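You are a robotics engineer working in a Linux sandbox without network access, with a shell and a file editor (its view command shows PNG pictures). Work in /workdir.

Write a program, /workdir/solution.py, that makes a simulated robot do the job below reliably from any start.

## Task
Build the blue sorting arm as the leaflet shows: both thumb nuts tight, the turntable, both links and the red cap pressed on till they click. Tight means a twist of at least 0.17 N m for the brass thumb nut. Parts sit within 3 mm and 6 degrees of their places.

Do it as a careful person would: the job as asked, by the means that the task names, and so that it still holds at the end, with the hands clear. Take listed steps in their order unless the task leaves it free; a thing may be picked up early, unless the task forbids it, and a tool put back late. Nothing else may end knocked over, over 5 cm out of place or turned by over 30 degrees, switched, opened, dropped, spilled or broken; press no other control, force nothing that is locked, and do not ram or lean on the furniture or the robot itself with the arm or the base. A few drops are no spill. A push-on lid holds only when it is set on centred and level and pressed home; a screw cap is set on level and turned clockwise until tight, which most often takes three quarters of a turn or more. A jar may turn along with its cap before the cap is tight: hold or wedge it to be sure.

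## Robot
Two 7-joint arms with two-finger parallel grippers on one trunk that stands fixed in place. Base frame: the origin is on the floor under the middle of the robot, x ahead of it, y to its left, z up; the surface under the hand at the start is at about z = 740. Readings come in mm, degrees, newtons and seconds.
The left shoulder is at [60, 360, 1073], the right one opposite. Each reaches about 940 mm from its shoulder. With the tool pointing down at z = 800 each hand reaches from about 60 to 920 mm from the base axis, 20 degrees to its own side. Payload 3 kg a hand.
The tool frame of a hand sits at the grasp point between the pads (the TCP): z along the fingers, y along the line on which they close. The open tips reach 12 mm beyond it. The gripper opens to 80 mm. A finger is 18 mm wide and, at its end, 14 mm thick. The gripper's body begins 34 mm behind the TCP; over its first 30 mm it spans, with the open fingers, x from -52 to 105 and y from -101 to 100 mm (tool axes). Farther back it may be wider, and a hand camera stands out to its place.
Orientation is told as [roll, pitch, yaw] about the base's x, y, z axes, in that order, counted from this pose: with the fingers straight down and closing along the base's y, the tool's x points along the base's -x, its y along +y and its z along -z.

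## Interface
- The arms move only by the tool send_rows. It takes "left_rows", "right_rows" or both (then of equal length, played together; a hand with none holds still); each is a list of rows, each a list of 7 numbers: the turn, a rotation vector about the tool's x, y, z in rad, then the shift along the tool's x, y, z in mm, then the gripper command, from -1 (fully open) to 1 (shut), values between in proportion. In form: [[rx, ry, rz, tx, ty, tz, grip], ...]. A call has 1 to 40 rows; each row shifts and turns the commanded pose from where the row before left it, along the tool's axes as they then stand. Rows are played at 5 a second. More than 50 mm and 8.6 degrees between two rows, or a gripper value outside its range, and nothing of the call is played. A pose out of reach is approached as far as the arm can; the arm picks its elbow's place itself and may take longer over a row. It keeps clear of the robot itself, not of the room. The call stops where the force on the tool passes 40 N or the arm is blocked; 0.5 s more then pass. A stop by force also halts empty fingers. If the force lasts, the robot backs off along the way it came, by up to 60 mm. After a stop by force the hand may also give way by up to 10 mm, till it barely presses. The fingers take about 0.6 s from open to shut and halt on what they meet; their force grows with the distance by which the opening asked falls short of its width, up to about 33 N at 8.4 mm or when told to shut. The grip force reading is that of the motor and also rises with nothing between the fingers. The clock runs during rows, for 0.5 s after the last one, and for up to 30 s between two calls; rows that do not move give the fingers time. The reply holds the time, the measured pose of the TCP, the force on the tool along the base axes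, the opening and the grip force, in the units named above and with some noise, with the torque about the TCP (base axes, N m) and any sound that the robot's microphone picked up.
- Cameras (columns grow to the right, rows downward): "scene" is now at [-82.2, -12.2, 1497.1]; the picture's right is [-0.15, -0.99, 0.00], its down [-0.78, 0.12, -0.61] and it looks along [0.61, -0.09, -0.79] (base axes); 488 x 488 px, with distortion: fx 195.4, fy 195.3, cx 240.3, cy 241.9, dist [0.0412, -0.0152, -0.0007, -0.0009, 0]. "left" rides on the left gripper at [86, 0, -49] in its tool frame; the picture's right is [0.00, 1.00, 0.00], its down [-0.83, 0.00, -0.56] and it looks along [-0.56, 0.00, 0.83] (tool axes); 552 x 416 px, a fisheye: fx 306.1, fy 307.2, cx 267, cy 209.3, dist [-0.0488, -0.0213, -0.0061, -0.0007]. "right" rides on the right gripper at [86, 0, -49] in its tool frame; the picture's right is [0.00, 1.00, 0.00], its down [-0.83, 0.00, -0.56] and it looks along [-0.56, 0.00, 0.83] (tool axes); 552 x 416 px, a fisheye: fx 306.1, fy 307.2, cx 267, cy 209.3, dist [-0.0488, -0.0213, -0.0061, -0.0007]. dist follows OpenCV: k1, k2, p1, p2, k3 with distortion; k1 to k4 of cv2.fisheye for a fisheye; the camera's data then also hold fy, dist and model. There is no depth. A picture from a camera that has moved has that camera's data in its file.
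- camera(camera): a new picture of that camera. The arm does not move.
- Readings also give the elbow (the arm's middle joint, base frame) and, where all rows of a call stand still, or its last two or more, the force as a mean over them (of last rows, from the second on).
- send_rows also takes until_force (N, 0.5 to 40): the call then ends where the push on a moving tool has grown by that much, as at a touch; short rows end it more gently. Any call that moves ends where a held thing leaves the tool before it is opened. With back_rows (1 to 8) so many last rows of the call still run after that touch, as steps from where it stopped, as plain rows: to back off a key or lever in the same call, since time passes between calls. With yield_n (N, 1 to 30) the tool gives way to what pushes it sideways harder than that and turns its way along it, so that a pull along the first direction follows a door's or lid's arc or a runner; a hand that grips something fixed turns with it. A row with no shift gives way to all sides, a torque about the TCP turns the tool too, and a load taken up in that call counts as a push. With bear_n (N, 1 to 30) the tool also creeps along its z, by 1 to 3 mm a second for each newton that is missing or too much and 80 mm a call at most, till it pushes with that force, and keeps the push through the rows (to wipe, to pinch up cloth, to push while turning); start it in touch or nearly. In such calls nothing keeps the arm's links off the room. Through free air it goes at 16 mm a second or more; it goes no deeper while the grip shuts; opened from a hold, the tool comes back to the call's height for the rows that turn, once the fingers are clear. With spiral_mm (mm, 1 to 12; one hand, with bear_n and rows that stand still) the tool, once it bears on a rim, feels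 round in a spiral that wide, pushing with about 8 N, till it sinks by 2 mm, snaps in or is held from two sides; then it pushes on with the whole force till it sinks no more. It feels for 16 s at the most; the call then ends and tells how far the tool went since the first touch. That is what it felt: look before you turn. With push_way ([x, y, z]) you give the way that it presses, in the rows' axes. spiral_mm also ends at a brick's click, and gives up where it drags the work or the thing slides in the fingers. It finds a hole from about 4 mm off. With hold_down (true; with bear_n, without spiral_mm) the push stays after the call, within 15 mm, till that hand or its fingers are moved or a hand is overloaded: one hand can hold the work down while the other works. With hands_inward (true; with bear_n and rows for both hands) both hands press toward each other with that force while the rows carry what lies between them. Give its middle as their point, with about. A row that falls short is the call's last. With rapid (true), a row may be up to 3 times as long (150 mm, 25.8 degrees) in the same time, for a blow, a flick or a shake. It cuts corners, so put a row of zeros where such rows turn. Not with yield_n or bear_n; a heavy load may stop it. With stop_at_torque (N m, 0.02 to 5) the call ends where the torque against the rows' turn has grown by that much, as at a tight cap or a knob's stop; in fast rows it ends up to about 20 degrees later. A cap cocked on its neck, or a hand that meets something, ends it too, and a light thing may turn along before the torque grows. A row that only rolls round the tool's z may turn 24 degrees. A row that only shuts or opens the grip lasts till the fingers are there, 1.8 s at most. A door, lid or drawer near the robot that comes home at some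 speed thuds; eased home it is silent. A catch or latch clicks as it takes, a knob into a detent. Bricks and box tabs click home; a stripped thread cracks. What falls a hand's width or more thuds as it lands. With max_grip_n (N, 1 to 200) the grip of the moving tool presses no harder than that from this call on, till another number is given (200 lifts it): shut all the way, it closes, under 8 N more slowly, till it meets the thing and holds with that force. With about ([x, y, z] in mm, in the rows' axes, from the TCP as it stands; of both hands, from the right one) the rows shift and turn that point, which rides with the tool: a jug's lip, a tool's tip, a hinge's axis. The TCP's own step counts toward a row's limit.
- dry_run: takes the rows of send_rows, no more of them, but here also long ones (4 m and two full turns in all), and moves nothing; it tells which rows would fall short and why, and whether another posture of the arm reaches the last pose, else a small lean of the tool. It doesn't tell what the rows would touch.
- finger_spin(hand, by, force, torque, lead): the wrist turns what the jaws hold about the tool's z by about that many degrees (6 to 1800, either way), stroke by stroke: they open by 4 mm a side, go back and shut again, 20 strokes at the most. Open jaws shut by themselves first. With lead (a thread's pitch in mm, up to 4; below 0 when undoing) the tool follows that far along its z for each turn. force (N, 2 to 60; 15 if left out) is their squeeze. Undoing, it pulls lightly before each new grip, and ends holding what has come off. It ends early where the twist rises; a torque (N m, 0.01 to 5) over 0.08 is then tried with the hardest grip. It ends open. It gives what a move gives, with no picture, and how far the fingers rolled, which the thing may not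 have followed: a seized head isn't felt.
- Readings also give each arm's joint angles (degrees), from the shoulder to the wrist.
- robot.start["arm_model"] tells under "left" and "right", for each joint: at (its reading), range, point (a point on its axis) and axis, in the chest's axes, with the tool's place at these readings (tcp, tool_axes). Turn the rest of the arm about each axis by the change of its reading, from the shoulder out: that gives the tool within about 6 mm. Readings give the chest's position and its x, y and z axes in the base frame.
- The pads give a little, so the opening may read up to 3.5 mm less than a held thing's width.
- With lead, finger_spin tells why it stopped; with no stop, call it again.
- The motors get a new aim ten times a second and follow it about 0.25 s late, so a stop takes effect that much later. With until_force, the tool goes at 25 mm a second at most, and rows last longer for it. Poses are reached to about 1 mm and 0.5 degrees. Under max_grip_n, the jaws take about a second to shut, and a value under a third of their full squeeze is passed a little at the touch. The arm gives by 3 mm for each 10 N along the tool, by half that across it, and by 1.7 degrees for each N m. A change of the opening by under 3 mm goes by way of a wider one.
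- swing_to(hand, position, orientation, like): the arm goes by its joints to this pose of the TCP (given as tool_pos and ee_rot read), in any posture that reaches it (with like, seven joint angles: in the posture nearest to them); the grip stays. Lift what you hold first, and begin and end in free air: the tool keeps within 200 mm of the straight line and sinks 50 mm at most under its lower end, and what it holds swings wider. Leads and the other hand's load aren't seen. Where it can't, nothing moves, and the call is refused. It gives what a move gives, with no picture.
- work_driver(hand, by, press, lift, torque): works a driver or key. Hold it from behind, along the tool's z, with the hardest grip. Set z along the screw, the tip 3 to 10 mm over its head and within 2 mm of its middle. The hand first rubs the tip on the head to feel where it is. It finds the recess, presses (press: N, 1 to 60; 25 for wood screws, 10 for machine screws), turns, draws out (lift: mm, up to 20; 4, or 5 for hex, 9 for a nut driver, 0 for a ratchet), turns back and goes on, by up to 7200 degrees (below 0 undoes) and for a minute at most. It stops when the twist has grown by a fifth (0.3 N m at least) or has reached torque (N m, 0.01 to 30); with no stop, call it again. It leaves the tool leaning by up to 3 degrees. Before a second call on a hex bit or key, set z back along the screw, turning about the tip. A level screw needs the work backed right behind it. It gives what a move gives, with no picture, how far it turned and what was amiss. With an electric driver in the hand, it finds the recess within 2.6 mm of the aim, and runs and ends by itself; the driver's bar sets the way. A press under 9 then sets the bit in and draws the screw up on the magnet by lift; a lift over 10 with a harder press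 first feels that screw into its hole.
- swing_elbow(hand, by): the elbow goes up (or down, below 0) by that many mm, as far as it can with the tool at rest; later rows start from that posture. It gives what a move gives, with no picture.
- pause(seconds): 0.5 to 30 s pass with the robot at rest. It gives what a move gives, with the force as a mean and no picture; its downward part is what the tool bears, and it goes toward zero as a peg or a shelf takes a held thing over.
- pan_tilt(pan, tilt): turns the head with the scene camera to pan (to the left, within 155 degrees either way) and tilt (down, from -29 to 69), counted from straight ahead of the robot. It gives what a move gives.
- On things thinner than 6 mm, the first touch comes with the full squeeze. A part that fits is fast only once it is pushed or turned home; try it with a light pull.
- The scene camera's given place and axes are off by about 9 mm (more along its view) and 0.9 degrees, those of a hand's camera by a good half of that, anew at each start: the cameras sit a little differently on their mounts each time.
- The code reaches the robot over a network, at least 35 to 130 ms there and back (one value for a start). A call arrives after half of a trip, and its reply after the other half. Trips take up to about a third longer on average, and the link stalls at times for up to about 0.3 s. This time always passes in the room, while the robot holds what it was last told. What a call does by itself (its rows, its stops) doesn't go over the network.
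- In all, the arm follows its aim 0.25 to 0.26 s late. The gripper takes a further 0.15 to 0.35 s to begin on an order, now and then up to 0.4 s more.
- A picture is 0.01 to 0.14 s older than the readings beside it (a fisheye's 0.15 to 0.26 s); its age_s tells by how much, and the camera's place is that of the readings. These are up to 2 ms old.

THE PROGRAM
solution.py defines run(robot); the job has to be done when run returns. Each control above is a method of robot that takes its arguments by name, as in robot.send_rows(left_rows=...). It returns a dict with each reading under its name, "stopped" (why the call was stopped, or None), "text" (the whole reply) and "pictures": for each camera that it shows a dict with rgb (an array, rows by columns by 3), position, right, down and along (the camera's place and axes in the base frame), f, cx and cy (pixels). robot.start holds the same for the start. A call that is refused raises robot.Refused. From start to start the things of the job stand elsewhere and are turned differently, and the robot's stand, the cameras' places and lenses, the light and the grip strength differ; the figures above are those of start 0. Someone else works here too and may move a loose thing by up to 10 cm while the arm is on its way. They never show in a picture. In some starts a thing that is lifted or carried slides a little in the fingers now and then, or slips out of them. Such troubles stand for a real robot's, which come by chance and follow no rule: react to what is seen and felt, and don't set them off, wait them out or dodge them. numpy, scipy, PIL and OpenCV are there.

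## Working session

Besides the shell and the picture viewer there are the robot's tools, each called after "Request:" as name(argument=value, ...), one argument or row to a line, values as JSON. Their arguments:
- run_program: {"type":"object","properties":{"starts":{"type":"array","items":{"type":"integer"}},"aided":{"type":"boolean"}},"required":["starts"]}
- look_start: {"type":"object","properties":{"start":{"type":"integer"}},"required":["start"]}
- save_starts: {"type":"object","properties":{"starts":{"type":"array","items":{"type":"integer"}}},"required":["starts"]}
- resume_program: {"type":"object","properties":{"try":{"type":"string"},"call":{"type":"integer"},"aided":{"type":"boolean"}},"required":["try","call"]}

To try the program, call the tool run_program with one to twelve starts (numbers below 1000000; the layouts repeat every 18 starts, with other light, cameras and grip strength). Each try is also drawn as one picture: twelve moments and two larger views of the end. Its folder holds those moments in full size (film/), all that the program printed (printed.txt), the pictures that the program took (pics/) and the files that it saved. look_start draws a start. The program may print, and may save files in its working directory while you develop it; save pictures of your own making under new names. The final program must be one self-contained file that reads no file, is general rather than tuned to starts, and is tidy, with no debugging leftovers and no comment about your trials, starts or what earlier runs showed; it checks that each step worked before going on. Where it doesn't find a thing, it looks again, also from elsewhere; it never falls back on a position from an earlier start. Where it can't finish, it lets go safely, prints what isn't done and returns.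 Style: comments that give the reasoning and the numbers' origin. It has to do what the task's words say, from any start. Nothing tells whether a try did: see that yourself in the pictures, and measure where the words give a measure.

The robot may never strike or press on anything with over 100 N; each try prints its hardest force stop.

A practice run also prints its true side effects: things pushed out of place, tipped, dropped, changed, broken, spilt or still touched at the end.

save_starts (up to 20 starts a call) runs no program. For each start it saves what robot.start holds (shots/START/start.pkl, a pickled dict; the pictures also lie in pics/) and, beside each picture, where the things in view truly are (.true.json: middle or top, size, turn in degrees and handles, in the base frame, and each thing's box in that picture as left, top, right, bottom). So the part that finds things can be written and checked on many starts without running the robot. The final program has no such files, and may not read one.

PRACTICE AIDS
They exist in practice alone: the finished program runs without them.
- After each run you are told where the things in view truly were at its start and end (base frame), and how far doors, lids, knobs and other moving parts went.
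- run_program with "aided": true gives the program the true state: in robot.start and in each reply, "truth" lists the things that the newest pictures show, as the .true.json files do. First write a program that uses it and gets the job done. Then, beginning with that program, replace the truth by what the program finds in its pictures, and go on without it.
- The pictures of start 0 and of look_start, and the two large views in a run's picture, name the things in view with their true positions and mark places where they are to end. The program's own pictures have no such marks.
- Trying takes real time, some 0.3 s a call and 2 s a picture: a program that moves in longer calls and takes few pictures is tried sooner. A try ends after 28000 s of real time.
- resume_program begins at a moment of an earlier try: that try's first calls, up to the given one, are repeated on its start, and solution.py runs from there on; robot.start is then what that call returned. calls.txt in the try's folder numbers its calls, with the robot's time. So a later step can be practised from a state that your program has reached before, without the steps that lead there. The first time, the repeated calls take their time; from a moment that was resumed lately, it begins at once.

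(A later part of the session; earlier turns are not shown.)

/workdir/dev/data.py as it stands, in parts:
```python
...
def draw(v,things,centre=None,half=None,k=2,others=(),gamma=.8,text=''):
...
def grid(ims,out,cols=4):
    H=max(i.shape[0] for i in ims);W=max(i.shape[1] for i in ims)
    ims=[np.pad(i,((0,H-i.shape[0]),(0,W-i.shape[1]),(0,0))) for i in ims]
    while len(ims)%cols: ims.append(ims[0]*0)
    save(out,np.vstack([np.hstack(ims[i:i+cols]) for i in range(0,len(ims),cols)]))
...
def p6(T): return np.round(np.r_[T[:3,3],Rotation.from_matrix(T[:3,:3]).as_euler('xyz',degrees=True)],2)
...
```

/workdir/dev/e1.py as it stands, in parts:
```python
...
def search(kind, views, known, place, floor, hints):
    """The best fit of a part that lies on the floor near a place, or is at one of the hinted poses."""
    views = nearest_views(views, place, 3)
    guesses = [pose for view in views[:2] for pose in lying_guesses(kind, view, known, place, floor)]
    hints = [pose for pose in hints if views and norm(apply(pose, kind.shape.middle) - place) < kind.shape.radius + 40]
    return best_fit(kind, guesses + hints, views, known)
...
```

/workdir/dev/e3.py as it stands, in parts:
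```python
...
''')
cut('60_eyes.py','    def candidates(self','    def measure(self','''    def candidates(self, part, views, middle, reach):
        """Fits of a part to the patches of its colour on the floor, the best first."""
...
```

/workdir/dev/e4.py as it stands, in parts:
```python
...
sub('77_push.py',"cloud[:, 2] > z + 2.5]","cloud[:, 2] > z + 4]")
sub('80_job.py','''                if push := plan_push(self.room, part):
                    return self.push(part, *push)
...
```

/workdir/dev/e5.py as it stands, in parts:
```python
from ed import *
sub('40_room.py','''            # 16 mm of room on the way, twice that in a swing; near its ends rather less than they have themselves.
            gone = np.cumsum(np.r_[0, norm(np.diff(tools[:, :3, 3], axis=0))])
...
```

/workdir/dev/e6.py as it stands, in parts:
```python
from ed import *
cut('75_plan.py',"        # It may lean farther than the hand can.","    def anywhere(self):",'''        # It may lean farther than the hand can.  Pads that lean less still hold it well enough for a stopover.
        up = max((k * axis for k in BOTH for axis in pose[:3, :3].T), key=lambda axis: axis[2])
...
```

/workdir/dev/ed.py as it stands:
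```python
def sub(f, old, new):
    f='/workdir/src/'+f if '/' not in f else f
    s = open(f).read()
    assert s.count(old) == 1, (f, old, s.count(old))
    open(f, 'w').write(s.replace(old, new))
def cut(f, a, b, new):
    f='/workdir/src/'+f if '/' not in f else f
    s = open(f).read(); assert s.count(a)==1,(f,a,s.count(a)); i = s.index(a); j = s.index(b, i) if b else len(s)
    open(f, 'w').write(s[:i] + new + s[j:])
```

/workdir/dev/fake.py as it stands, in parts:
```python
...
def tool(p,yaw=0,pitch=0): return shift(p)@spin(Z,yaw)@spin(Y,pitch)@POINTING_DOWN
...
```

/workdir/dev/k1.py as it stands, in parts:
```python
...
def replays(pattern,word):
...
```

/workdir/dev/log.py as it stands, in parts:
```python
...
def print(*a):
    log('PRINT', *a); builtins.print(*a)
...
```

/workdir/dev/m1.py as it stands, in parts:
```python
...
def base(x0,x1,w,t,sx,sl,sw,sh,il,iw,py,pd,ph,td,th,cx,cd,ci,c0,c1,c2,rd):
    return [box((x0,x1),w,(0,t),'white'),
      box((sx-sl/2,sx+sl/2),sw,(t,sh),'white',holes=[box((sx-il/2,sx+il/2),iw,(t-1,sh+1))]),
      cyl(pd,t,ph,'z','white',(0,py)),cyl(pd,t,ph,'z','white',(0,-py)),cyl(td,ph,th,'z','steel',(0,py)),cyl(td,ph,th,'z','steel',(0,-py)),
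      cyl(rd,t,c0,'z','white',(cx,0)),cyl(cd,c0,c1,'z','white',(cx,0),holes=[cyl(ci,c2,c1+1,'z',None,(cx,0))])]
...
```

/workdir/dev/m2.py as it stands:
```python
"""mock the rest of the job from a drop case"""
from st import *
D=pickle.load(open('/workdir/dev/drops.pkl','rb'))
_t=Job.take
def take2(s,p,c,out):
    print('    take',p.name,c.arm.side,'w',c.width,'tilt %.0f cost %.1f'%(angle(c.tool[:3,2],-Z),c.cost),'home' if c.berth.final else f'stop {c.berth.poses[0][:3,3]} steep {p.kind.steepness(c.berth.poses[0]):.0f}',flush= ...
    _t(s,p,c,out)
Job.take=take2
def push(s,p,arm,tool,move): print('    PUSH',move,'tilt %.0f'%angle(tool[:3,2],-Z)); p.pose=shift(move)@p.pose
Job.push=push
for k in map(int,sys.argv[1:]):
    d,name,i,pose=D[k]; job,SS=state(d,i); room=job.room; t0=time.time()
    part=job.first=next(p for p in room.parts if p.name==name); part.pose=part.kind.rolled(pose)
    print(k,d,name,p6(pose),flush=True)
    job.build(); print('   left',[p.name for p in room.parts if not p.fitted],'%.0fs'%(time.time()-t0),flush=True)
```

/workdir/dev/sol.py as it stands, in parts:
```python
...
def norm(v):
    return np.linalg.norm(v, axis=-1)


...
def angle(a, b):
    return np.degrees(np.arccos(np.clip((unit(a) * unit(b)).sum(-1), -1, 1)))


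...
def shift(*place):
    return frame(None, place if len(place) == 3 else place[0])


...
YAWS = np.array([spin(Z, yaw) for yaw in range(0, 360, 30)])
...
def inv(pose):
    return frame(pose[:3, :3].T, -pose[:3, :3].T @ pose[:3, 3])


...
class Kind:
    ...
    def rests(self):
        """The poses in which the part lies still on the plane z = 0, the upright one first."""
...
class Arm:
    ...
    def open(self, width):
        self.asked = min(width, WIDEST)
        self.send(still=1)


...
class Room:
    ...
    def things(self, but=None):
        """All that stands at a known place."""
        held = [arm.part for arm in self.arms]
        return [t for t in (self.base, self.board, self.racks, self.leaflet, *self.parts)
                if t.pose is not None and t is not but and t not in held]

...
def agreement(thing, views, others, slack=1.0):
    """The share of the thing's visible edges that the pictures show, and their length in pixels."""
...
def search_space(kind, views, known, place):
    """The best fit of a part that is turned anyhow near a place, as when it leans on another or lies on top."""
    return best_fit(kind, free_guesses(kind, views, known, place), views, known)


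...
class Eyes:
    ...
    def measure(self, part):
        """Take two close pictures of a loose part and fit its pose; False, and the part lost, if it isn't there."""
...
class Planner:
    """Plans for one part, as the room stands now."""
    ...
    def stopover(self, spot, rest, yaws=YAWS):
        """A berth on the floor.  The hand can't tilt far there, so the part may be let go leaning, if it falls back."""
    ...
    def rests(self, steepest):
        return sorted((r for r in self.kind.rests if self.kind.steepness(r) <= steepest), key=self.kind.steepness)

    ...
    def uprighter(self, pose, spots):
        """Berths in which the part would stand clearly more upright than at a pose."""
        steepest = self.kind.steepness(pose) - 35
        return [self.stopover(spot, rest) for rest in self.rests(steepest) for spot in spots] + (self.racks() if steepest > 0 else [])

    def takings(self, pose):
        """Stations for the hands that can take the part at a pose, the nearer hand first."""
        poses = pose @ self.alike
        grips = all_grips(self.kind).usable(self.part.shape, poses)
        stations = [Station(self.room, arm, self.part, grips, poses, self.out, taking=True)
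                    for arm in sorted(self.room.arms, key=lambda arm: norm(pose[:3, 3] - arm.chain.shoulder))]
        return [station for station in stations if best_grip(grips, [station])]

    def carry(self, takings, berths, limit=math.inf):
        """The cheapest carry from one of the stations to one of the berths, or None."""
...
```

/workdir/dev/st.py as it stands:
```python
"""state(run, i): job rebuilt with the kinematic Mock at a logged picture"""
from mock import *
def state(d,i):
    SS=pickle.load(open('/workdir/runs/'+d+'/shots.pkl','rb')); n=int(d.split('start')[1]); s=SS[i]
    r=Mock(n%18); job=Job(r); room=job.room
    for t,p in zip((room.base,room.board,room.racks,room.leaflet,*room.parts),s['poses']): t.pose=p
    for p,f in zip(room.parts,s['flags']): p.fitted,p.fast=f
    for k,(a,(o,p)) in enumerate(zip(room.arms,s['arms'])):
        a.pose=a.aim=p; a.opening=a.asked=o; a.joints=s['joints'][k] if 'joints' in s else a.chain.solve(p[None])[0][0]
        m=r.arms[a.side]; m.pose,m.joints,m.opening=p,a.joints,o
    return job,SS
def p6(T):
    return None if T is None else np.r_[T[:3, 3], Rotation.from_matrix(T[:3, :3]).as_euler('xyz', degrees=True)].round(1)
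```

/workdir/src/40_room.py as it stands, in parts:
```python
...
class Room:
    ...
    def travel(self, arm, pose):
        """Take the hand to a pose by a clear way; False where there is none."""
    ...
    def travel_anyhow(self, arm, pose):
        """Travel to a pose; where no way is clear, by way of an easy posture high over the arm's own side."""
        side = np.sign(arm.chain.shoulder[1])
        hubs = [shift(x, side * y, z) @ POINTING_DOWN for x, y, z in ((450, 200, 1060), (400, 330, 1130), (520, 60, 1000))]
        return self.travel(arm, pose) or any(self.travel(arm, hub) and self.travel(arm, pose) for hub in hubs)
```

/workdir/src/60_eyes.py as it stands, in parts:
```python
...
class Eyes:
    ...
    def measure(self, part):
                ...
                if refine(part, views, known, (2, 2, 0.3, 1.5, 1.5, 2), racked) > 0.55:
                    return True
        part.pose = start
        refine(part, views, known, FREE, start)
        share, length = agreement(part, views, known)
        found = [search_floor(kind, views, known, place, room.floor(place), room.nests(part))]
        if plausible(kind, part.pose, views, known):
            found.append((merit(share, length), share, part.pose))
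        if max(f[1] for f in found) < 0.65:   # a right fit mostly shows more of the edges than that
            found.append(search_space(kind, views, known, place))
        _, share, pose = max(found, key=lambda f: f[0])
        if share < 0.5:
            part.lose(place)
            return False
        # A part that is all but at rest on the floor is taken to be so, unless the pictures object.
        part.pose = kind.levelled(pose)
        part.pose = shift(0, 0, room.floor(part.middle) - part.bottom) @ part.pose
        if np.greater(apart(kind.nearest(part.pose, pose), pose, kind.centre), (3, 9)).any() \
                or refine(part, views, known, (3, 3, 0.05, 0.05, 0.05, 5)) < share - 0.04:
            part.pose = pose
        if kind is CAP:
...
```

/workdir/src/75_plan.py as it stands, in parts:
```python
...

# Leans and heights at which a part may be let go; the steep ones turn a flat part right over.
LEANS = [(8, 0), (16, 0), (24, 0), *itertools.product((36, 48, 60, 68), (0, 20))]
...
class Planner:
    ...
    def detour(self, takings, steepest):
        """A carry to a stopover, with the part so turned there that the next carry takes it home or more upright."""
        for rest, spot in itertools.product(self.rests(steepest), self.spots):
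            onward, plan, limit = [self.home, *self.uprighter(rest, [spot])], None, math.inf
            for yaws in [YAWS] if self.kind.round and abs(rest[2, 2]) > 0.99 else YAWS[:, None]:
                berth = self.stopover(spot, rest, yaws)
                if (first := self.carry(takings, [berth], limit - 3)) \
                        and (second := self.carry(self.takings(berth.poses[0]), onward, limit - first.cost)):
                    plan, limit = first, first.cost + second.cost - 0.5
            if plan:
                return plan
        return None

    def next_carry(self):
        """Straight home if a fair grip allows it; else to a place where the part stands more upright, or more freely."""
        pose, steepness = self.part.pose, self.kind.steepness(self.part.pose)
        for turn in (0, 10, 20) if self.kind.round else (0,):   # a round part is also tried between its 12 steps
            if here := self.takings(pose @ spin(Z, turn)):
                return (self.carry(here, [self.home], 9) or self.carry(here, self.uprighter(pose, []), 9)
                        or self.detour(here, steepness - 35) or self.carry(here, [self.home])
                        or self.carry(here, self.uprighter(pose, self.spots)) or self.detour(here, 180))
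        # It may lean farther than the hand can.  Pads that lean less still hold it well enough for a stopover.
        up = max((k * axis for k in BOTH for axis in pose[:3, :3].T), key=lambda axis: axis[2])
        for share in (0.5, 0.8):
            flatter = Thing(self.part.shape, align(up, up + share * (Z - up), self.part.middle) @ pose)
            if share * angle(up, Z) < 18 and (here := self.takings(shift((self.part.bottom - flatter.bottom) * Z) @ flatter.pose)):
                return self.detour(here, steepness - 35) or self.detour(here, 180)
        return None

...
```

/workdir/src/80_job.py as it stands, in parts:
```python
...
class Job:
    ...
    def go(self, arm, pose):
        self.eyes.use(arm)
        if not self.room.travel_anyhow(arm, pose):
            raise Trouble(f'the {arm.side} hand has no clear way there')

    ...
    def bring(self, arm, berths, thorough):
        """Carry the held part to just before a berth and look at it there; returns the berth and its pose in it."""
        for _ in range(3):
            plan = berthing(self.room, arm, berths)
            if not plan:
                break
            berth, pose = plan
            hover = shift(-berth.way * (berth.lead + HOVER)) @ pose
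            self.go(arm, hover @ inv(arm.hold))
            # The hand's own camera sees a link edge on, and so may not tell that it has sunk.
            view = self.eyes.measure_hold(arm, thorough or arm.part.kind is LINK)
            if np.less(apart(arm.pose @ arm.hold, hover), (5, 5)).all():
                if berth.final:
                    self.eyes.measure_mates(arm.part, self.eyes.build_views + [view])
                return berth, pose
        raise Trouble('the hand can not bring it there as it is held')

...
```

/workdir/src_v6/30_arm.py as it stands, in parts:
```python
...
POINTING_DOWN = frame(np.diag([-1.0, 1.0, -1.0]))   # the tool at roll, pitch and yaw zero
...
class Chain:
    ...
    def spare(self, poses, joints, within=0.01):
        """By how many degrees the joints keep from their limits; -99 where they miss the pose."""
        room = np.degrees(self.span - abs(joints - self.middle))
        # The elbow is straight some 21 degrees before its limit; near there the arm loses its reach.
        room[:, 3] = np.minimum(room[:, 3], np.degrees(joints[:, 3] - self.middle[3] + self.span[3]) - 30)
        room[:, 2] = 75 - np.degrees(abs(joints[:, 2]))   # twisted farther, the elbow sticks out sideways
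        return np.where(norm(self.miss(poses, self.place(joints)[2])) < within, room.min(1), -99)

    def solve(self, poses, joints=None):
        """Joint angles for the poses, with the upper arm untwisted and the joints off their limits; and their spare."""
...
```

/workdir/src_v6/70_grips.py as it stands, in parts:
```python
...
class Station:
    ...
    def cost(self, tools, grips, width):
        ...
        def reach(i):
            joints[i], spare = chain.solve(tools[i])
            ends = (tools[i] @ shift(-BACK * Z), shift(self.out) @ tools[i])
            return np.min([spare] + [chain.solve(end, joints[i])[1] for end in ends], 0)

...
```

```bash
cd /workdir/dev; export OMP_NUM_THREADS=1 OPENBLAS_NUM_THREADS=1; cat > e7.py <<'E'
from ed import *
sub('30_arm.py',"""        room[:, 2] = 75 - np.degrees(abs(joints[:, 2]))   # twisted farther, the elbow sticks out sideways
""","""        room[:, 2] = 75 - np.degrees(abs(joints[:, 2]))   # twisted farther, the elbow sticks out sideways
        room[:, 4] = 130 - np.degrees(abs(joints[:, 4]))   # and here, the wrist has flipped over
""")
sub('70_grips.py',"[chain.solve(end, joints[i])[1] for end in ends]","[chain.solve(end)[1] for end in ends]")
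cut('40_room.py','''        """Travel to a pose; where no way is clear''',None,'''        """Travel to a pose; where no way is clear, by way of other poses.

        A leaning hand beside something tall gets out and in along its fingers, and a twisted arm
        is set right in an easy posture high over its own side.
        """
        side, back = np.sign(arm.chain.shoulder[1]), shift(-70 * Z)
        hubs = [arm.aim @ back, pose @ back]
        hubs += [shift(x, side * y, z) @ POINTING_DOWN for x, y, z in ((450, 200, 1060), (400, 330, 1130), (520, 60, 1000))]
        return self.travel(arm, pose) or any(self.travel(arm, hub) and self.travel(arm, pose) for hub in hubs)
''')
sub('80_job.py','''            self.go(arm, hover @ inv(arm.hold))
''','''            arm.shunned.append(pose @ inv(arm.hold))
            self.go(arm, hover @ inv(arm.hold))
            arm.shunned.pop()
''')
E
python3 e7.py; cd ..; ./build.sh; cd dev; sed -n 120,260p ../src/30_arm.py; (timeout 570 python3 m2.py 18 22 > /tmp/o1 2>&1 & timeout 570 python3 m2.py 33 37 10 7 > /tmp/o2 2>&1; wait); cat /tmp/o1 /tmp/o2 | cut -c1-110
```

```text
                       [(-52, 0), (-20, 20), (-92, -48)],
                       [(0, 105), (-17, 17), (-100, -34)]], float)
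    limits[:, 2, 0] -= sweep
    return limits.mean(2), np.diff(limits)[..., 0] / 2


def hand_corners(boxes):
    corners = boxes[0][:, None] + boxes[1][:, None] * np.array(list(itertools.product(BOTH, repeat=3)))
    return np.vstack([corners.reshape(-1, 3), corners[:3].reshape(-1, 3) * (1, -1, 1)])


def hand_gap(tools, boxes, points):
    """For each tool pose, how far the nearest of the points stays outside the hand."""
    gaps = np.full(len(tools), 99.0)
    if len(points):
        points = points.T.astype(np.float32)
        for i in range(0, len(tools), 32):
            back = tools[i:i + 32, :3, :3].transpose(0, 2, 1).astype(np.float32)
            local = back @ points - back @ tools[i:i + 32, :3, 3:].astype(np.float32)
            x, y, z = local[:, 0], abs(local[:, 1]), local[:, 2]
            for middle, half in zip(boxes[0].tolist(), boxes[1].tolist()):
                out = np.maximum(np.maximum(abs(x - middle[0]) - half[0], abs(y - middle[1]) - half[1]),
                                 abs(z - middle[2]) - half[2])
                gaps[i:i + 32] = np.minimum(gaps[i:i + 32], out.min(1))
    return gaps


class Arm:
    """One arm with its latest readings, its camera, and the part it holds."""

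    def __init__(self, robot, side):
        start = robot.start
        self.robot, self.side = robot, side
        self.chain = Chain(start['arm_model'][side], frame(np.array(start['chest axes']).T, start['chest position']))
        self.part = None     # the part in the fingers
        self.hold = None     # its pose in tool axes
        self.held_width = 0.0
        self.shunned = []    # tool poses at which an attempt has failed
        self.clicked = False
        self.read(start)
        self.aim = self.pose
        self.asked = self.opening
        self.camera = Camera(start['pictures'][side], self.pose)

    def read(self, reply):
        def value(name):
            return np.array(reply[f'{self.side}_{name}'], float)

        self.pose = frame(Rotation.from_euler('xyz', value('ee_rot'), degrees=True).as_matrix(),
                          value('tool_pos')) @ POINTING_DOWN
        self.joints = np.radians(value('joint angles'))
        self.force = value('mean force' if f'{self.side}_mean force' in reply else 'force')
        self.torque, self.opening = value('ft_torque'), float(value('opening'))
        self.stopped = reply.get('stopped') or ''
        self.clicked |= any(word in str(reply.get('heard')) for word in ('snap', 'click'))

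    def hand(self, own):
        """The gripper as it blocks the view of its own camera, or of the other."""
        return Thing(hand_shape(round(self.opening), own), self.pose)

    def rows(self, poses):
        grip = float(np.clip(1 - 2 * self.asked / WIDEST, -1, 1))
        steps = [untwist(inv(a) @ b).tolist() for a, b in zip([self.aim, *poses], poses)]
        return {self.side + '_rows': [[*step[3:], *step[:3], grip] for step in steps]}

    def near(self, pose, distance, turn):
        return all(np.less(apart(self.pose, pose), (distance, turn)))

    def play(self, poses, **options):
        self.read(self.robot.send_rows(**self.rows(poses), **options))
        self.aim = poses[-1]

    def send(self, poses=(), still=2, **options):
        """Go through the poses, then stand still for some rows, since the arm follows late."""
        poses = [*poses] + [poses[-1] if len(poses) else self.aim] * still
        for i in range(0, len(poses), 40):
            self.play(poses[i:i + 40], **options)
            if self.stopped:
                break
        for _ in range(2):
            if not (self.stopped or options or self.near(self.aim, 2.5, 1.5)):
                self.play([self.aim] * 2)
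        # The joints stick and slip by about a millimetre round the commanded pose.  Taking
        # half of the miss into the aim removes a steady offset without chasing that scatter.
        if self.stopped or 'bear_n' in options or not self.near(self.aim, 5, 3):
            self.aim = self.pose
        else:
            self.aim = self.aim @ twist(untwist(inv(self.aim) @ self.pose) / 2)
        self.mind_load()

    def swing(self, joints):
        """Go to a posture by the joints; False if the robot refuses."""
        pose = self.chain.place(joints[None])[2][0]
        turn = Rotation.from_matrix((pose @ POINTING_DOWN)[:3, :3]).as_euler('xyz', degrees=True)
        try:
            self.read(self.robot.swing_to(hand=self.side, position=pose[:3, 3].tolist(), orientation=turn.tolist(),
                                          like=np.degrees(joints).tolist()))
        except self.robot.Refused:
            return False
        self.aim = self.pose
        self.mind_load()
        return not self.stopped

    def mind_load(self):
        """Notice a part that has left the fingers, or that they have caught again by a narrower end."""
        if self.part and ('held thing left' in self.stopped or self.opening < self.held_width - 3):
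            self.play([self.aim] * 3)   # time for the fingers to shut
            self.held_width = self.opening
            if self.opening > 1.5:
                raise Trouble('it has slid in the fingers')
            self.part.lose(apply(self.pose @ self.hold, self.part.shape.middle))
            self.part = None
            raise Trouble('it slipped out of the fingers')

    def reaches(self, poses):
        """Ask the robot whether it can go through the poses."""
        poses = poses[:-1][::math.ceil(len(poses) / 36)] + poses[-1:]
        return 'every row is in reach' in self.robot.dry_run(**self.rows(poses))['text']

    def glide(self, pose, step=8.0, **options):
        """A straight move.  The usual 8 mm a row is slow enough for the force stop to keep a bump light."""
        self.send(between(self.aim, pose, step), **options)

    def settle(self, pose, within=0.6, tries=4):
        """Repeat a short move till the scatter of the joints happens to be small."""
        for _ in range(tries):
            if self.near(pose, within, 0.6):
                break
            self.aim = self.pose @ twist(untwist(inv(self.pose) @ self.aim) * 0.4)
            self.glide(pose)

    def bear(self, way, force, **options):
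        """Creep along a direction till the tool pushes with that force."""
        self.send(still=4, bear_n=force, push_way=(way @ self.aim[:3, :3]).tolist(), **options)

    def open(self, width):
        self.asked = min(width, WIDEST)
        self.send(still=1)
18 036_start54 clamp plate [448.  91. 754.   0.  17.   1.]
    take clamp plate left w 36.0 tilt 3 cost 3.0 stop [440. 385. 739.] steep 0
    take clamp plate left w 36.0 tilt 0 cost 3.5 home
   left [] 31s
22 036_start55 right link [ 664. -106.  768.  176.   83.  176.]
    take right link right w 6.0 tilt 7 cost 12.7 stop [ 480. -241.  751.] steep 90
    take right link right w 6.0 tilt 0 cost 12.5 stop [ 480. -241.  751.] steep 90
    take right link right w 6.0 tilt 0 cost 12.5 stop [ 480. -241.  751.] steep 90
    take right link right w 6.0 tilt 0 cost 12.5 stop [ 480. -241.  751.] steep 90
    take right link right w 6.0 tilt 0 cost 12.5 stop [ 480. -241.  751.] steep 90
    take right link right w 6.0 tilt 0 cost 12.5 stop [ 480. -241.  751.] steep 90
    take right link right w 6.0 tilt 0 cost 12.5 stop [ 480. -241.  751.] steep 90
    take right link right w 6.0 tilt 0 cost 12.5 stop [ 480. -241.  751.] steep 90
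    take right link right w 6.0 tilt 0 cost 12.5 stop [ 480. -241.  751.] steep 90
    take right link right w 6.0 tilt 0 cost 12.5 stop [ 480. -241.  751.] steep 90
    take right link right w 6.0 tilt 0 cost 12.5 stop [ 480. -241.  751.] steep 90
    take right link right w 6.0 tilt 0 cost 12.5 stop [ 480. -241.  751.] steep 90
    take right link right w 6.0 tilt 0 cost 12.5 stop [ 480. -241.  751.] steep 90
    take right link right w 6.0 tilt 0 cost 12.5 stop [ 480. -241.  751.] steep 90
    take right link right w 6.0 tilt 0 cost 12.5 stop [ 480. -241.  751.] steep 90
    take right link right w 6.0 tilt 0 cost 12.5 stop [ 480. -241.  751.] steep 90
   left ['right link', 'left link', 'electromagnet', 'wooden head', 'forearm', 'red cap'] 87s
33 036_start61 left small servo [541. 274. 760.  94. -90.  -5.]
    take left small servo right w 28.8 tilt 45 cost 9.0 stop [480. 211. 764.] steep 90
    take left small servo left w 23.0 tilt 60 cost 8.8 stop [500. 345. 748.] steep 0
    take left small servo left w 13.0 tilt 0 cost 2.1 home
   left [] 20s
37 036_start67 large servo [ 661.  -88.  783. -109.   12.  119.]
    take large servo right w 40.0 tilt 13 cost 3.4 stop [ 661. -516.  750.] steep 90
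    take large servo right w 54.0 tilt 45 cost 7.6 stop [ 650. -495.  740.] steep 0
    take large servo right w 20.0 tilt 0 cost 0.5 home
   left [] 49s
10 033_start63 left side plate [761. 120. 762.  90. -28.   3.]
    take left side plate left w 57.5 tilt 28 cost 7.6 stop [652.  34. 750.] steep 90
    take left side plate left w 48.0 tilt 30 cost 7.7 home
    take red cap right w 16.0 tilt 44 cost 8.0 stop [ 563. -301.  756.] steep 90
   left [] 35s
7 028_start34 electromagnet [404.  20. 759.   0.  89.  32.]
    take electromagnet left w 20.0 tilt 31 cost 3.7 stop [538. 182. 758.] steep 90
    take electromagnet right w 5.0 tilt 15 cost 6.6 home
   left [] 14s
```

```bash
cd /workdir/dev; export OMP_NUM_THREADS=1 OPENBLAS_NUM_THREADS=1; cat > m6.py <<'E'
from m2 import *
d,name,i,pose=D[22]; job,SS=state(d,i); room=job.room
part=next(p for p in room.parts if p.name==name); part.pose=pose
pl=Planner(room,part); here=pl.takings(pose); print([s.arm.side for s in here], pl.spots, room.base.pose[:3,3])
for rest,spot in itertools.product(pl.rests(180),pl.spots):
    onward=[pl.home,*pl.uprighter(rest,[spot])]; t0=time.time(); out=[]
    for yaws in YAWS[:,None]:
        berth=pl.stopover(spot,rest,yaws); first=pl.carry(here,[berth])
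        second=first and pl.carry(pl.takings(berth.poses[0]),onward)
        out.append('-' if not first else '%.0f+'%first.cost+('-' if not second else '%.0f%s%s%.0f/%.0f'%(second.cost,second.arm.side[0],'H' if second.berth.final else 'R',second.width,angle(second.tool[:3,2],-Z))))
    print(rest[2,:3].round(),spot,' '.join(out),'%.0fs'%(time.time()-t0),flush=True)
E
python3 m6.py
```

```text
['right', 'left'] [array([ 500., -275.,  748.]), array([ 589., -555.,  739.]), array([710., 375., 740.]), array([560., 355., 740.])] [618. -95. 748.]
[0. 1. 0.] [ 500. -275.  748.] 14+10rH18/30 13+9rH18/15 14+9rH18/15 13+9rH18/15 13+9rH18/15 14+9rH18/30 13+10rH18/15 13+9rH18/15 13+9rH18/15 13+9rH18/15 13+9rH18/15 14+9rH18/15 4s
[0. 1. 0.] [ 589. -555.  739.] 13+10rH18/15 13+10rH18/15 13+10rH18/15 13+10rH18/45 13+10rH18/45 13+10rH18/45 13+10rH18/45 13+10rH18/15 13+9rH18/15 13+9rH18/15 13+9rH18/15 13+9rH18/15 5s
[0. 1. 0.] [710. 375. 740.] 17+16lH18/15 - 16+- 16+- 16+- 16+- 17+- 16+- 16+- 16+- 16+- 18+14lH18/15 6s
[0. 1. 0.] [560. 355. 740.] 17+13rH18/45 14+- 14+- 17+- 16+- 16+- 16+- 16+- 15+- 15+14lH18/15 17+12rH18/45 16+12rH18/45 9s
[1. 0. 0.] [ 500. -275.  748.] 2+6lH6/15 1+6lH6/15 3+- 3+- 2+- 2+- 2+- 3+6lH6/15 5+5lH6/15 3+8lH6/15 2+5lH6/15 2+5lH6/15 22s
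[1. 0. 0.] [ 589. -555.  739.] 1+- 1+- 1+- 2+- 2+- 2+- 3+- 5+- 2+- 2+- 2+- 1+- 28s
[1. 0. 0.] [710. 375. 740.] 7+- 8+7lH6/15 8+6lH6/15 7+6lH6/45 10+7lH6/45 13+9lH6/15 8+- 8+- 6+- 6+- 6+- 8+- 12s
[1. 0. 0.] [560. 355. 740.] 6+6lH6/15 6+5lH6/15 6+6lH6/45 6+6lH6/45 7+6lH6/45 10+6lH6/45 7+- 6+7lH6/15 6+- 6+7lH6/15 6+- 7+7lH6/15 19s
```

```bash
cd /workdir/dev; export OMP_NUM_THREADS=1 OPENBLAS_NUM_THREADS=1; cat > e8.py <<'E'
from ed import *
sub('75_plan.py','''        for rest, spot in itertools.product(self.rests(steepest), self.spots):
            onward, plan, limit = [self.home, *self.uprighter(rest, [spot])], None, math.inf
''','''        plan, limit = None, math.inf
        for rest, spot in itertools.product(self.rests(steepest), self.spots):
            onward = [self.home, *self.uprighter(rest, [spot])]
''')
sub('75_plan.py','''            if plan:
                return plan
        return None

    def next_carry''','''            if limit < 2 * FAIR:
                break
        return plan

    def next_carry''')
sub('75_plan.py',"self.carry(here, [self.home], 9) or self.carry(here, self.uprighter(pose, []), 9)","self.carry(here, [self.home], FAIR) or self.carry(here, self.uprighter(pose, []), FAIR)")
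sub('75_plan.py','''# Leans and heights''','''FAIR = 9.0     # cost of a carry up to which no better one is sought; turning a part by 90 degrees costs about 7

# Leans and heights''')
sub('75_plan.py',"has slid in the fingers\n\nFAIR","has slid in the fingers\nFAIR")
E
python3 e8.py; cd ..; ./build.sh; cd dev; (timeout 575 python3 mock.py 0 1 2 3 4 5 6 7 8 > /tmp/o1 2>&1 & timeout 575 python3 mock.py 9 10 11 12 13 14 15 16 17 > /tmp/o2 2>&1; wait); cat /tmp/o1 /tmp/o2 | cut -c1-110
```

```text
layout 0 left [] t 739 calls 460 pics 118 swings 7 q3 48 cpu 33
layout 1 left [] t 758 calls 468 pics 118 swings 8 q3 44 cpu 35
layout 2 left [] t 693 calls 450 pics 118 swings 6 q3 45 cpu 30
layout 3 left [] t 713 calls 458 pics 118 swings 7 q3 47 cpu 34
layout 4 left [] t 734 calls 451 pics 118 swings 6 q3 44 cpu 29
layout 5 left [] t 700 calls 451 pics 122 swings 2 q3 48 cpu 39
layout 6 left [] t 701 calls 440 pics 118 swings 2 q3 48 cpu 28
layout 7 left [] t 760 calls 482 pics 126 swings 4 q3 44 cpu 70
layout 8 left [] t 680 calls 448 pics 118 swings 8 q3 43 cpu 25
layout 9 left [] t 731 calls 461 pics 118 swings 8 q3 43 cpu 45
layout 10 left [] t 749 calls 483 pics 126 swings 4 q3 43 cpu 60
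layout 11 left [] t 761 calls 467 pics 118 swings 8 q3 39 cpu 32
layout 12 left [] t 743 calls 468 pics 118 swings 8 q3 38 cpu 33
layout 13 left [] t 703 calls 451 pics 118 swings 7 q3 48 cpu 27
layout 14 left [] t 697 calls 447 pics 118 swings 6 q3 48 cpu 34
layout 15 left [] t 665 calls 437 pics 118 swings 4 q3 42 cpu 27
layout 16 left [] t 744 calls 478 pics 122 swings 11 q3 48 cpu 36
layout 17 left [] t 695 calls 460 pics 118 swings 10 q3 48 cpu 31
```

```bash
cd /workdir/dev; export OMP_NUM_THREADS=1 OPENBLAS_NUM_THREADS=1; cat k3.py; (timeout 575 python3 k1.py '036_start[2-5]*' '' > /tmp/o1 2>&1 & timeout 575 python3 k1.py '036_start6*' '' > /tmp/o2 2>&1; wait); wc -l /tmp/o1 /tmp/o2; python3 - <<'E'
import re,numpy as np
for l in open('/tmp/o1').readlines()+open('/tmp/o2').readlines():
    m=re.search(r' (\d\.\d\d) \[([^\]]*)\]',l)
    if not m or np.linalg.norm([float(x) for x in m[2].split()])>2.5 or float(m[1])<.62: print(l.strip()[:120])
E
```

```text
from k2 import *
for d,e,views,T in surveys(sys.argv[1]):
    room=e.room; out=[]; t0=time.time()
    for p in sorted(room.lost(),key=lambda p:(p.kind.colour=='steel',-p.shape.radius)):
        _,share,p.pose=e.candidates(p,views,room.board.middle,520)[0]
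        if p.pose is None: out.append(p.name[-7:]+' NONE'); continue
        ts=[t for t in T if WORDS[p.kind.name] in t['name']]
        err=min(norm(p.middle-t['centre']) for t in ts) if ts else -1
        out.append('%s %.2f %.0f%s'%(p.name[-7:],share,err,' !!' if err>5 else ''))
    print(d,' | '.join(out),'%.0f'%(time.time()-t0),flush=True)
  287 /tmp/o1
   96 /tmp/o2
  383 total
036_start29 76 NOT FOUND
036_start29 78 NOT FOUND
036_start29 80 NOT FOUND
036_start29 140 NOT FOUND
036_start29 142 NOT FOUND
036_start29 148 NOT FOUND
036_start29 150 NOT FOUND
036_start29 159 NOT FOUND
036_start29 161 NOT FOUND
036_start29 166 NOT FOUND
036_start29 168 NOT FOUND
036_start29 170 NOT FOUND
036_start29 176 NOT FOUND
036_start29 178 NOT FOUND
036_start29 183 NOT FOUND
036_start29 185 NOT FOUND
036_start29 187 NOT FOUND
036_start29 193 NOT FOUND
036_start29 195 NOT FOUND
036_start29 200 NOT FOUND
036_start29 202 NOT FOUND
036_start29 208 NOT FOUND
036_start29 210 NOT FOUND
036_start29 215 NOT FOUND
036_start29 221 NOT FOUND
036_start29 223 NOT FOUND
036_start29 228 NOT FOUND
036_start29 230 NOT FOUND
036_start29 232 NOT FOUND
036_start29 238 NOT FOUND
036_start29 240 NOT FOUND
036_start29 245 NOT FOUND
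036_start29 247 NOT FOUND
036_start29 249 NOT FOUND
036_start29 255 NOT FOUND
036_start29 257 NOT FOUND
036_start29 262 NOT FOUND
036_start29 264 0.55 [-8.4 12.9 -6.5] tilt 88 36 False  4.6
036_start29 272 NOT FOUND
036_start29 274 NOT FOUND
036_start29 279 NOT FOUND
036_start29 281 NOT FOUND
036_start29 283 NOT FOUND
036_start29 289 NOT FOUND
036_start29 291 NOT FOUND
036_start29 296 NOT FOUND
036_start29 298 NOT FOUND
036_start29 300 NOT FOUND
036_start29 306 NOT FOUND
036_start29 308 NOT FOUND
036_start54 26 0.51 [-100.1   -4.4   19. ] tilt 63 17 False  2.1
036_start54 28 0.56 [-112.7    2.8   13.5] tilt 75 17 False  2.0
036_start54 31 0.60 [-114.1  -16.     9.6] tilt 66 17 False  2.1
036_start54 34 0.56 [-104.1   18.    12.2] tilt 61 17 False  2.1
036_start54 39 0.53 [ -74.3 -220.4   44.5] tilt 130 17 False  2.0
036_start54 41 0.58 [ -27.3 -129.    30.5] tilt 140 17 False  2.1
036_start54 43 0.55 [-31.  -61.1  19.1] tilt 147 17 False  2.3
036_start54 49 NOT FOUND
036_start54 51 NOT FOUND
036_start54 53 NOT FOUND
036_start54 58 NOT FOUND
036_start54 60 NOT FOUND
036_start54 62 0.62 [ -84.7 -233.7   28.7] tilt 81 17 False  2.3
036_start54 64 0.63 [ -88.  -233.    33.3] tilt 78 17 False  2.3
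036_start54 67 0.53 [ -84.3 -197.5    5.8] tilt 95 17 False  2.5
036_start54 70 NOT FOUND
036_start54 75 0.52 [ -72.9 -230.7   14.8] tilt 72 17 False  2.2
036_start54 77 0.53 [ -62.9 -208.6   19.6] tilt 113 17 False  2.3
036_start54 83 NOT FOUND
036_start54 85 0.55 [ -86.3 -277.6    3.7] tilt 23 17 False  2.5
036_start54 87 0.64 [-109.4 -448.9    2.6] tilt 131 17 False  2.4
036_start54 89 NOT FOUND
036_start54 94 NOT FOUND
036_start54 96 NOT FOUND
036_start54 98 NOT FOUND
036_start54 104 0.52 [-118.9 -422.7   20.6] tilt 79 17 False  2.0
036_start54 106 0.54 [-124.5 -438.5   11.4] tilt 86 17 False  2.0
036_start54 108 0.69 [-125.9 -454.9   13.7] tilt 91 17 False  1.1
036_start54 111 0.66 [-127.  -427.2    6.3] tilt 89 17 False  1.1
036_start58 14 0.56 [  7.5 -22.3  -0.2] tilt 22 32 False  3.2
036_start58 96 NOT FOUND
036_start58 100 NOT FOUND
036_start58 106 NOT FOUND
036_start58 108 NOT FOUND
036_start58 110 NOT FOUND
036_start58 119 NOT FOUND
036_start58 121 NOT FOUND
036_start58 123 NOT FOUND
036_start58 128 NOT FOUND
036_start58 130 NOT FOUND
036_start58 132 NOT FOUND
036_start58 138 NOT FOUND
036_start58 140 NOT FOUND
036_start58 142 NOT FOUND
036_start58 151 NOT FOUND
036_start58 153 NOT FOUND
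036_start58 155 0.57 [ 15.  -36.5 -72.8] tilt 89 90 False  2.7
036_start58 157 NOT FOUND
036_start58 162 NOT FOUND
036_start58 164 NOT FOUND
036_start58 170 NOT FOUND
036_start58 172 NOT FOUND
036_start58 174 NOT FOUND
036_start58 179 NOT FOUND
036_start58 181 NOT FOUND
036_start58 187 NOT FOUND
036_start58 189 NOT FOUND
036_start58 191 NOT FOUND
036_start58 200 NOT FOUND
036_start58 202 NOT FOUND
036_start58 204 NOT FOUND
036_start58 209 NOT FOUND
036_start58 211 NOT FOUND
036_start58 213 NOT FOUND
036_start58 219 NOT FOUND
036_start58 221 NOT FOUND
036_start58 223 NOT FOUND
036_start58 232 NOT FOUND
036_start58 234 NOT FOUND
036_start58 236 NOT FOUND
036_start58 241 NOT FOUND
036_start58 243 NOT FOUND
036_start58 245 NOT FOUND
036_start58 251 NOT FOUND
036_start58 253 NOT FOUND
036_start58 255 NOT FOUND
036_start58 260 NOT FOUND
036_start58 266 NOT FOUND
036_start58 268 NOT FOUND
036_start58 270 0.54 [ 11.9 -27.1 -67.6] tilt 13 90 False  3.0
036_start59 103 0.56 [ 8.4  3.7 -6.3] tilt 177 88 False  2.6
```

```bash
cd /workdir/dev; export OMP_NUM_THREADS=1 OPENBLAS_NUM_THREADS=1; grep -n "search_space" -B6 -A8 ../src/60_eyes.py | sed -n 18,45p; cat > e9.py <<'E'
from ed import *
sub('60_eyes.py','''        if max(f[1] for f in found) < 0.65:   # a right fit mostly shows more of the edges than that
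            found.append(search_space(kind, views, known, place))
        _, share, pose = max(found, key=lambda f: f[0])
        if share < 0.5:
''','''        shown = max(f[1] for f in found)
        if shown < 0.65:   # a right fit mostly shows more of the edges than that
            found.append(search_space(kind, views, known, place))
        _, share, pose = max(found, key=lambda f: f[0])
        # Among so many turns of the part some fit by chance, so these alone have to show more.
        if share < (0.5 if shown > 0.5 else 0.65):
''')
E
python3 e9.py; cd ..; ./build.sh; cd dev; cat k2.py | head -30; ls ../runs | grep -E "^03[3-6]" | tr '\n' ' '
```

```text
195-        share, length = agreement(part, views, known)
196-        found = [search_floor(kind, views, known, place, room.floor(place), room.nests(part))]
197-        if plausible(kind, part.pose, views, known):
198-            found.append((merit(share, length), share, part.pose))
199-        if max(f[1] for f in found) < 0.65:   # a right fit mostly shows more of the edges than that
200:            found.append(search_space(kind, views, known, place))
201-        _, share, pose = max(found, key=lambda f: f[0])
202-        if share < 0.5:
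203-            part.lose(place)
204-            return False
205-        # A part that is all but at rest on the floor is taken to be so, unless the pictures object.
206-        part.pose = kind.levelled(pose)
207-        part.pose = shift(0, 0, room.floor(part.middle) - part.bottom) @ part.pose
208-        if np.greater(apart(kind.nearest(part.pose, pose), pose, kind.centre), (3, 9)).any() \
"""survey patches for a colour, offline"""
import sys,re; sys.path.insert(0,'/workdir/dev')
from data import *
from h1 import WORDS
import sol
def surveys(pattern):
    for d in sorted(glob.glob('/workdir/runs/'+pattern)):
        SS=pickle.load(open(d+'/shots.pkl','rb'))
        k=next(i for i,s in enumerate(SS) if s['tag'].startswith('close_views') or '/measure' in s['tag'] or 'find_lost' in s['tag'] or s['poses'][5] is not None)
        V=load(d.split('/')[-1],range(k+1)); room=Room([])
        for t,p in zip((room.base,room.board,room.racks,room.leaflet,*room.parts),V[k].poses): t.pose=p if getattr(t,'rack',1) is not None else None
        for s in SS[k:k+40]:
            for w in V[:k]:
                if w.side==s['side']: w.camera.mount=s['mount']
        e=Eyes.__new__(Eyes); e.room=room
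        yield d[-11:],e,V[:k],truths(V[:k])
if __name__=='__main__':
    ims=[]
    for d,e,views,T in surveys(sys.argv[1]):
        room=e.room; part=next(p for p in room.parts if sys.argv[2] in p.name); B=room.base.pose[:3,3]
        ps=patches(part.kind,views,room.things(part),room.board.pose,room.board.middle,520,TABLE+MAT)
        t=[t for t in T if WORDS[part.kind.name] in t['name']][0]
        print(d,len(views),'true',(t['centre']-B).round(),'rank',[i for i,p in enumerate(ps) if norm((p-t['centre'])[:2])<35],[(p-B)[:2].round().astype(int).tolist() for p in ps])
        if len(sys.argv)>3:
            g,s=plan_view(lambda v:v.tint(part.kind.colour),views,room.things(part),room.board.middle,520,TABLE+MAT+9)
            ims.append(np.dstack([np.clip(s*400,0,255).T[::-1,::-1]]*3))
    if ims: grid(ims,'/workdir/v/a.png',6)
033_start54 033_start55 033_start56 033_start57 033_start58 033_start59 033_start61 033_start63 033_start64 033_start67 033_start68 033_start70 034_start16 034_start5 035_start1 035_start16 035_start21 035_start25 035_start28 035_start5 036_start26 036_start29 036_start54 036_start55 036_start56 036_start57 036_start58 036_start59 036_start61 036_start64 036_start67 036_start68 
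```

```bash
cd /workdir/dev; export OMP_NUM_THREADS=1 OPENBLAS_NUM_THREADS=1; (timeout 560 python3 k3.py '036_start[2-5]*' > /tmp/o1 2>&1 & timeout 560 sh -c "python3 k3.py '036_start6*'; python3 k3.py '033_*'" > /tmp/o2 2>&1; wait); cat /tmp/o1 /tmp/o2 | cut -c1-200; grep -E "forearm" ../runs/036_start58/log.txt | head -5 | cut -c1-200
```

```text
036_start26 rntable 0.80 1 | bridge 0.89 1 | e servo 0.80 2 | en head 0.87 1 | umb nut 0.89 0 | umb nut 0.83 1 | red cap 0.89 1 | omagnet 0.63 8 !! 56
036_start29 rntable 0.88 1 | bridge 0.88 1 | e servo 0.80 1 | en head 0.92 1 | umb nut 0.86 2 | umb nut 0.87 1 | red cap 0.93 0 | omagnet 0.87 1 54
036_start54 rntable 0.80 0 | bridge 0.87 1 | e servo 0.78 1 | en head 0.88 1 | umb nut 0.88 1 | umb nut 0.91 1 | red cap 0.91 1 | omagnet 0.73 1 43
036_start55 rntable 0.87 2 | bridge 0.87 1 | e servo 0.72 1 | en head 0.93 1 | umb nut 0.87 1 | umb nut 0.92 1 | red cap 0.95 2 | omagnet 0.83 2 43
036_start56 rntable 0.89 1 | bridge 0.90 0 | e servo 0.77 1 | en head 0.89 1 | umb nut 0.86 2 | umb nut 0.92 1 | red cap 0.93 1 | omagnet 0.82 1 45
036_start57 rntable 0.86 1 | bridge 0.82 0 | e servo 0.67 1 | en head 0.87 2 | umb nut 0.86 2 | umb nut 0.89 0 | red cap 0.90 0 | omagnet 0.82 2 42
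036_start58 rntable 0.85 1 | bridge 0.84 1 | e servo 0.78 1 | en head 0.92 0 | umb nut 0.72 5 | umb nut 0.70 6 !! | red cap 0.90 2 | omagnet 0.72 2 39
036_start59 rntable 0.83 0 | bridge 0.88 1 | e servo 0.78 2 | en head 0.88 1 | umb nut 0.87 2 | umb nut 0.74 7 !! | red cap 0.90 1 | omagnet 0.75 1 40
036_start61 rntable 0.80 0 | bridge 0.90 0 | e servo 0.82 0 | en head 0.90 2 | umb nut 0.73 1 | umb nut 0.90 1 | red cap 0.86 1 | omagnet 0.79 1 54
036_start64 rntable 0.88 1 | bridge 0.88 0 | e servo 0.67 1 | en head 0.90 1 | umb nut 0.81 3 | umb nut 0.85 3 | red cap 0.91 1 | omagnet 0.76 3 53
036_start67 rntable 0.83 0 | bridge 0.90 1 | e servo 0.74 0 | en head 0.83 1 | umb nut 0.83 0 | umb nut 0.75 5 !! | red cap 0.94 1 | omagnet 0.79 1 41
036_start68 rntable 0.89 0 | bridge 0.92 0 | e servo 0.77 1 | en head 0.95 1 | umb nut 0.84 0 | umb nut 0.68 14 !! | red cap 0.95 3 | omagnet 0.76 1 43
033_start54 rntable 0.83 1 | bridge 0.86 1 | e servo 0.77 1 | en head 0.94 1 | umb nut 0.87 1 | umb nut 0.88 1 | red cap 0.90 2 | omagnet 0.76 1 48
033_start55 rntable 0.86 2 | bridge 0.87 0 | e servo 0.72 1 | en head 0.93 1 | umb nut 0.87 0 | umb nut 0.94 1 | red cap 0.94 1 | omagnet 0.85 1 41
033_start56 rntable 0.88 1 | bridge 0.88 1 | e servo 0.77 1 | en head 0.89 2 | umb nut 0.91 2 | umb nut 0.87 1 | red cap 0.94 1 | omagnet 0.80 1 43
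033_start57 rntable 0.86 1 | bridge 0.84 0 | e servo 0.64 1 | en head 0.87 3 | umb nut 0.87 2 | umb nut 0.89 1 | red cap 0.96 8 !! | omagnet 0.80 2 41
033_start58 rntable 0.84 1 | bridge 0.85 2 | e servo 0.78 1 | en head 0.92 1 | umb nut 0.70 5 !! | umb nut 0.68 5 | red cap 0.90 1 | omagnet 0.73 1 44
033_start59 rntable 0.81 1 | bridge 0.88 1 | e servo 0.79 2 | en head 0.87 1 | umb nut 0.90 2 | umb nut 0.76 7 !! | red cap 0.90 1 | omagnet 0.75 1 49
033_start61 rntable 0.79 1 | bridge 0.90 1 | e servo 0.83 0 | en head 0.90 2 | umb nut 0.72 1 | umb nut 0.90 1 | red cap 0.84 1 | omagnet 0.73 1 58
[ 105.7]   measure v14 forearm True 0.50 [ 692.2 -513.6  752.9   -2.5   21.9  107.2] err [  5.8 -17.2   0.2] tilt 22/32 yaw 107/-72
[ 119.3]    forearm [ 692.2 -513.6  752.9   -2.5   21.9  107.2]
[2455.4] PRINT Not done: left small servo, bridge, right link, left link, electromagnet, wooden head, forearm, red cap
```

```bash
cd /workdir/dev; export OMP_NUM_THREADS=1 OPENBLAS_NUM_THREADS=1; grep -E "forearm" ../runs/033_start58/log.txt | head -12 | cut -c1-200; cat > k9.py <<'E'
from k1 import *
ims=[]
for pat in ('036_start58','033_start58'):
  for d,i,e,part,views in replays(pat,'forearm'):
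    start=part.pose; ok=e.measure(part); known=e.room.things(part)
    t=[t for t in views[1].truth or [] if 'forearm' in t['name']]
    print(d,i,ok,ok and (agreement(part,views,known),p6(part.pose),part.middle),t and (t[0]['centre'],t[0]['tilt'],t[0]['yaw'],t[0].get('size')))
    if i<20: ims+=[draw(v,[part],None,None,1.3,known) for v in views]
grid(ims,'/workdir/v/a.png',2)
E
python3 k9.py
```

```text
[ 102.3]   measure v14 forearm True 0.54 [ 692.3 -513.4  753.1  -10.8   22.4  103.4] err [  5.4 -17.1  -0.5] tilt 25/32 yaw 103/-72
[ 118.5]    forearm [ 692.3 -513.4  753.1  -10.8   22.4  103.4]
[1219.3] PRINT Not done: left link, electromagnet, wooden head, forearm, red cap
036_start58 14 True ((np.float64(0.5619108489122141), np.float64(3000.6680987317695)), array([ 693.87, -518.61,  752.37,   -2.39,   21.78,  107.21]), array([ 675.45, -463.29,  760.82])) ([668.0, -441.0, 761.0], 32, -162.0, [124.0, 132.0, 58.0])
033_start58 14 True ((np.float64(0.5359974033023849), np.float64(3352.7107454611996)), array([ 645.66, -371.23,  762.75,   11.84,   28.9 ,  -66.75]), array([ 663.23, -427.47,  763.38])) ([668.0, -441.0, 761.0], 32, -162.0, [124.0, 132.0, 58.0])
```

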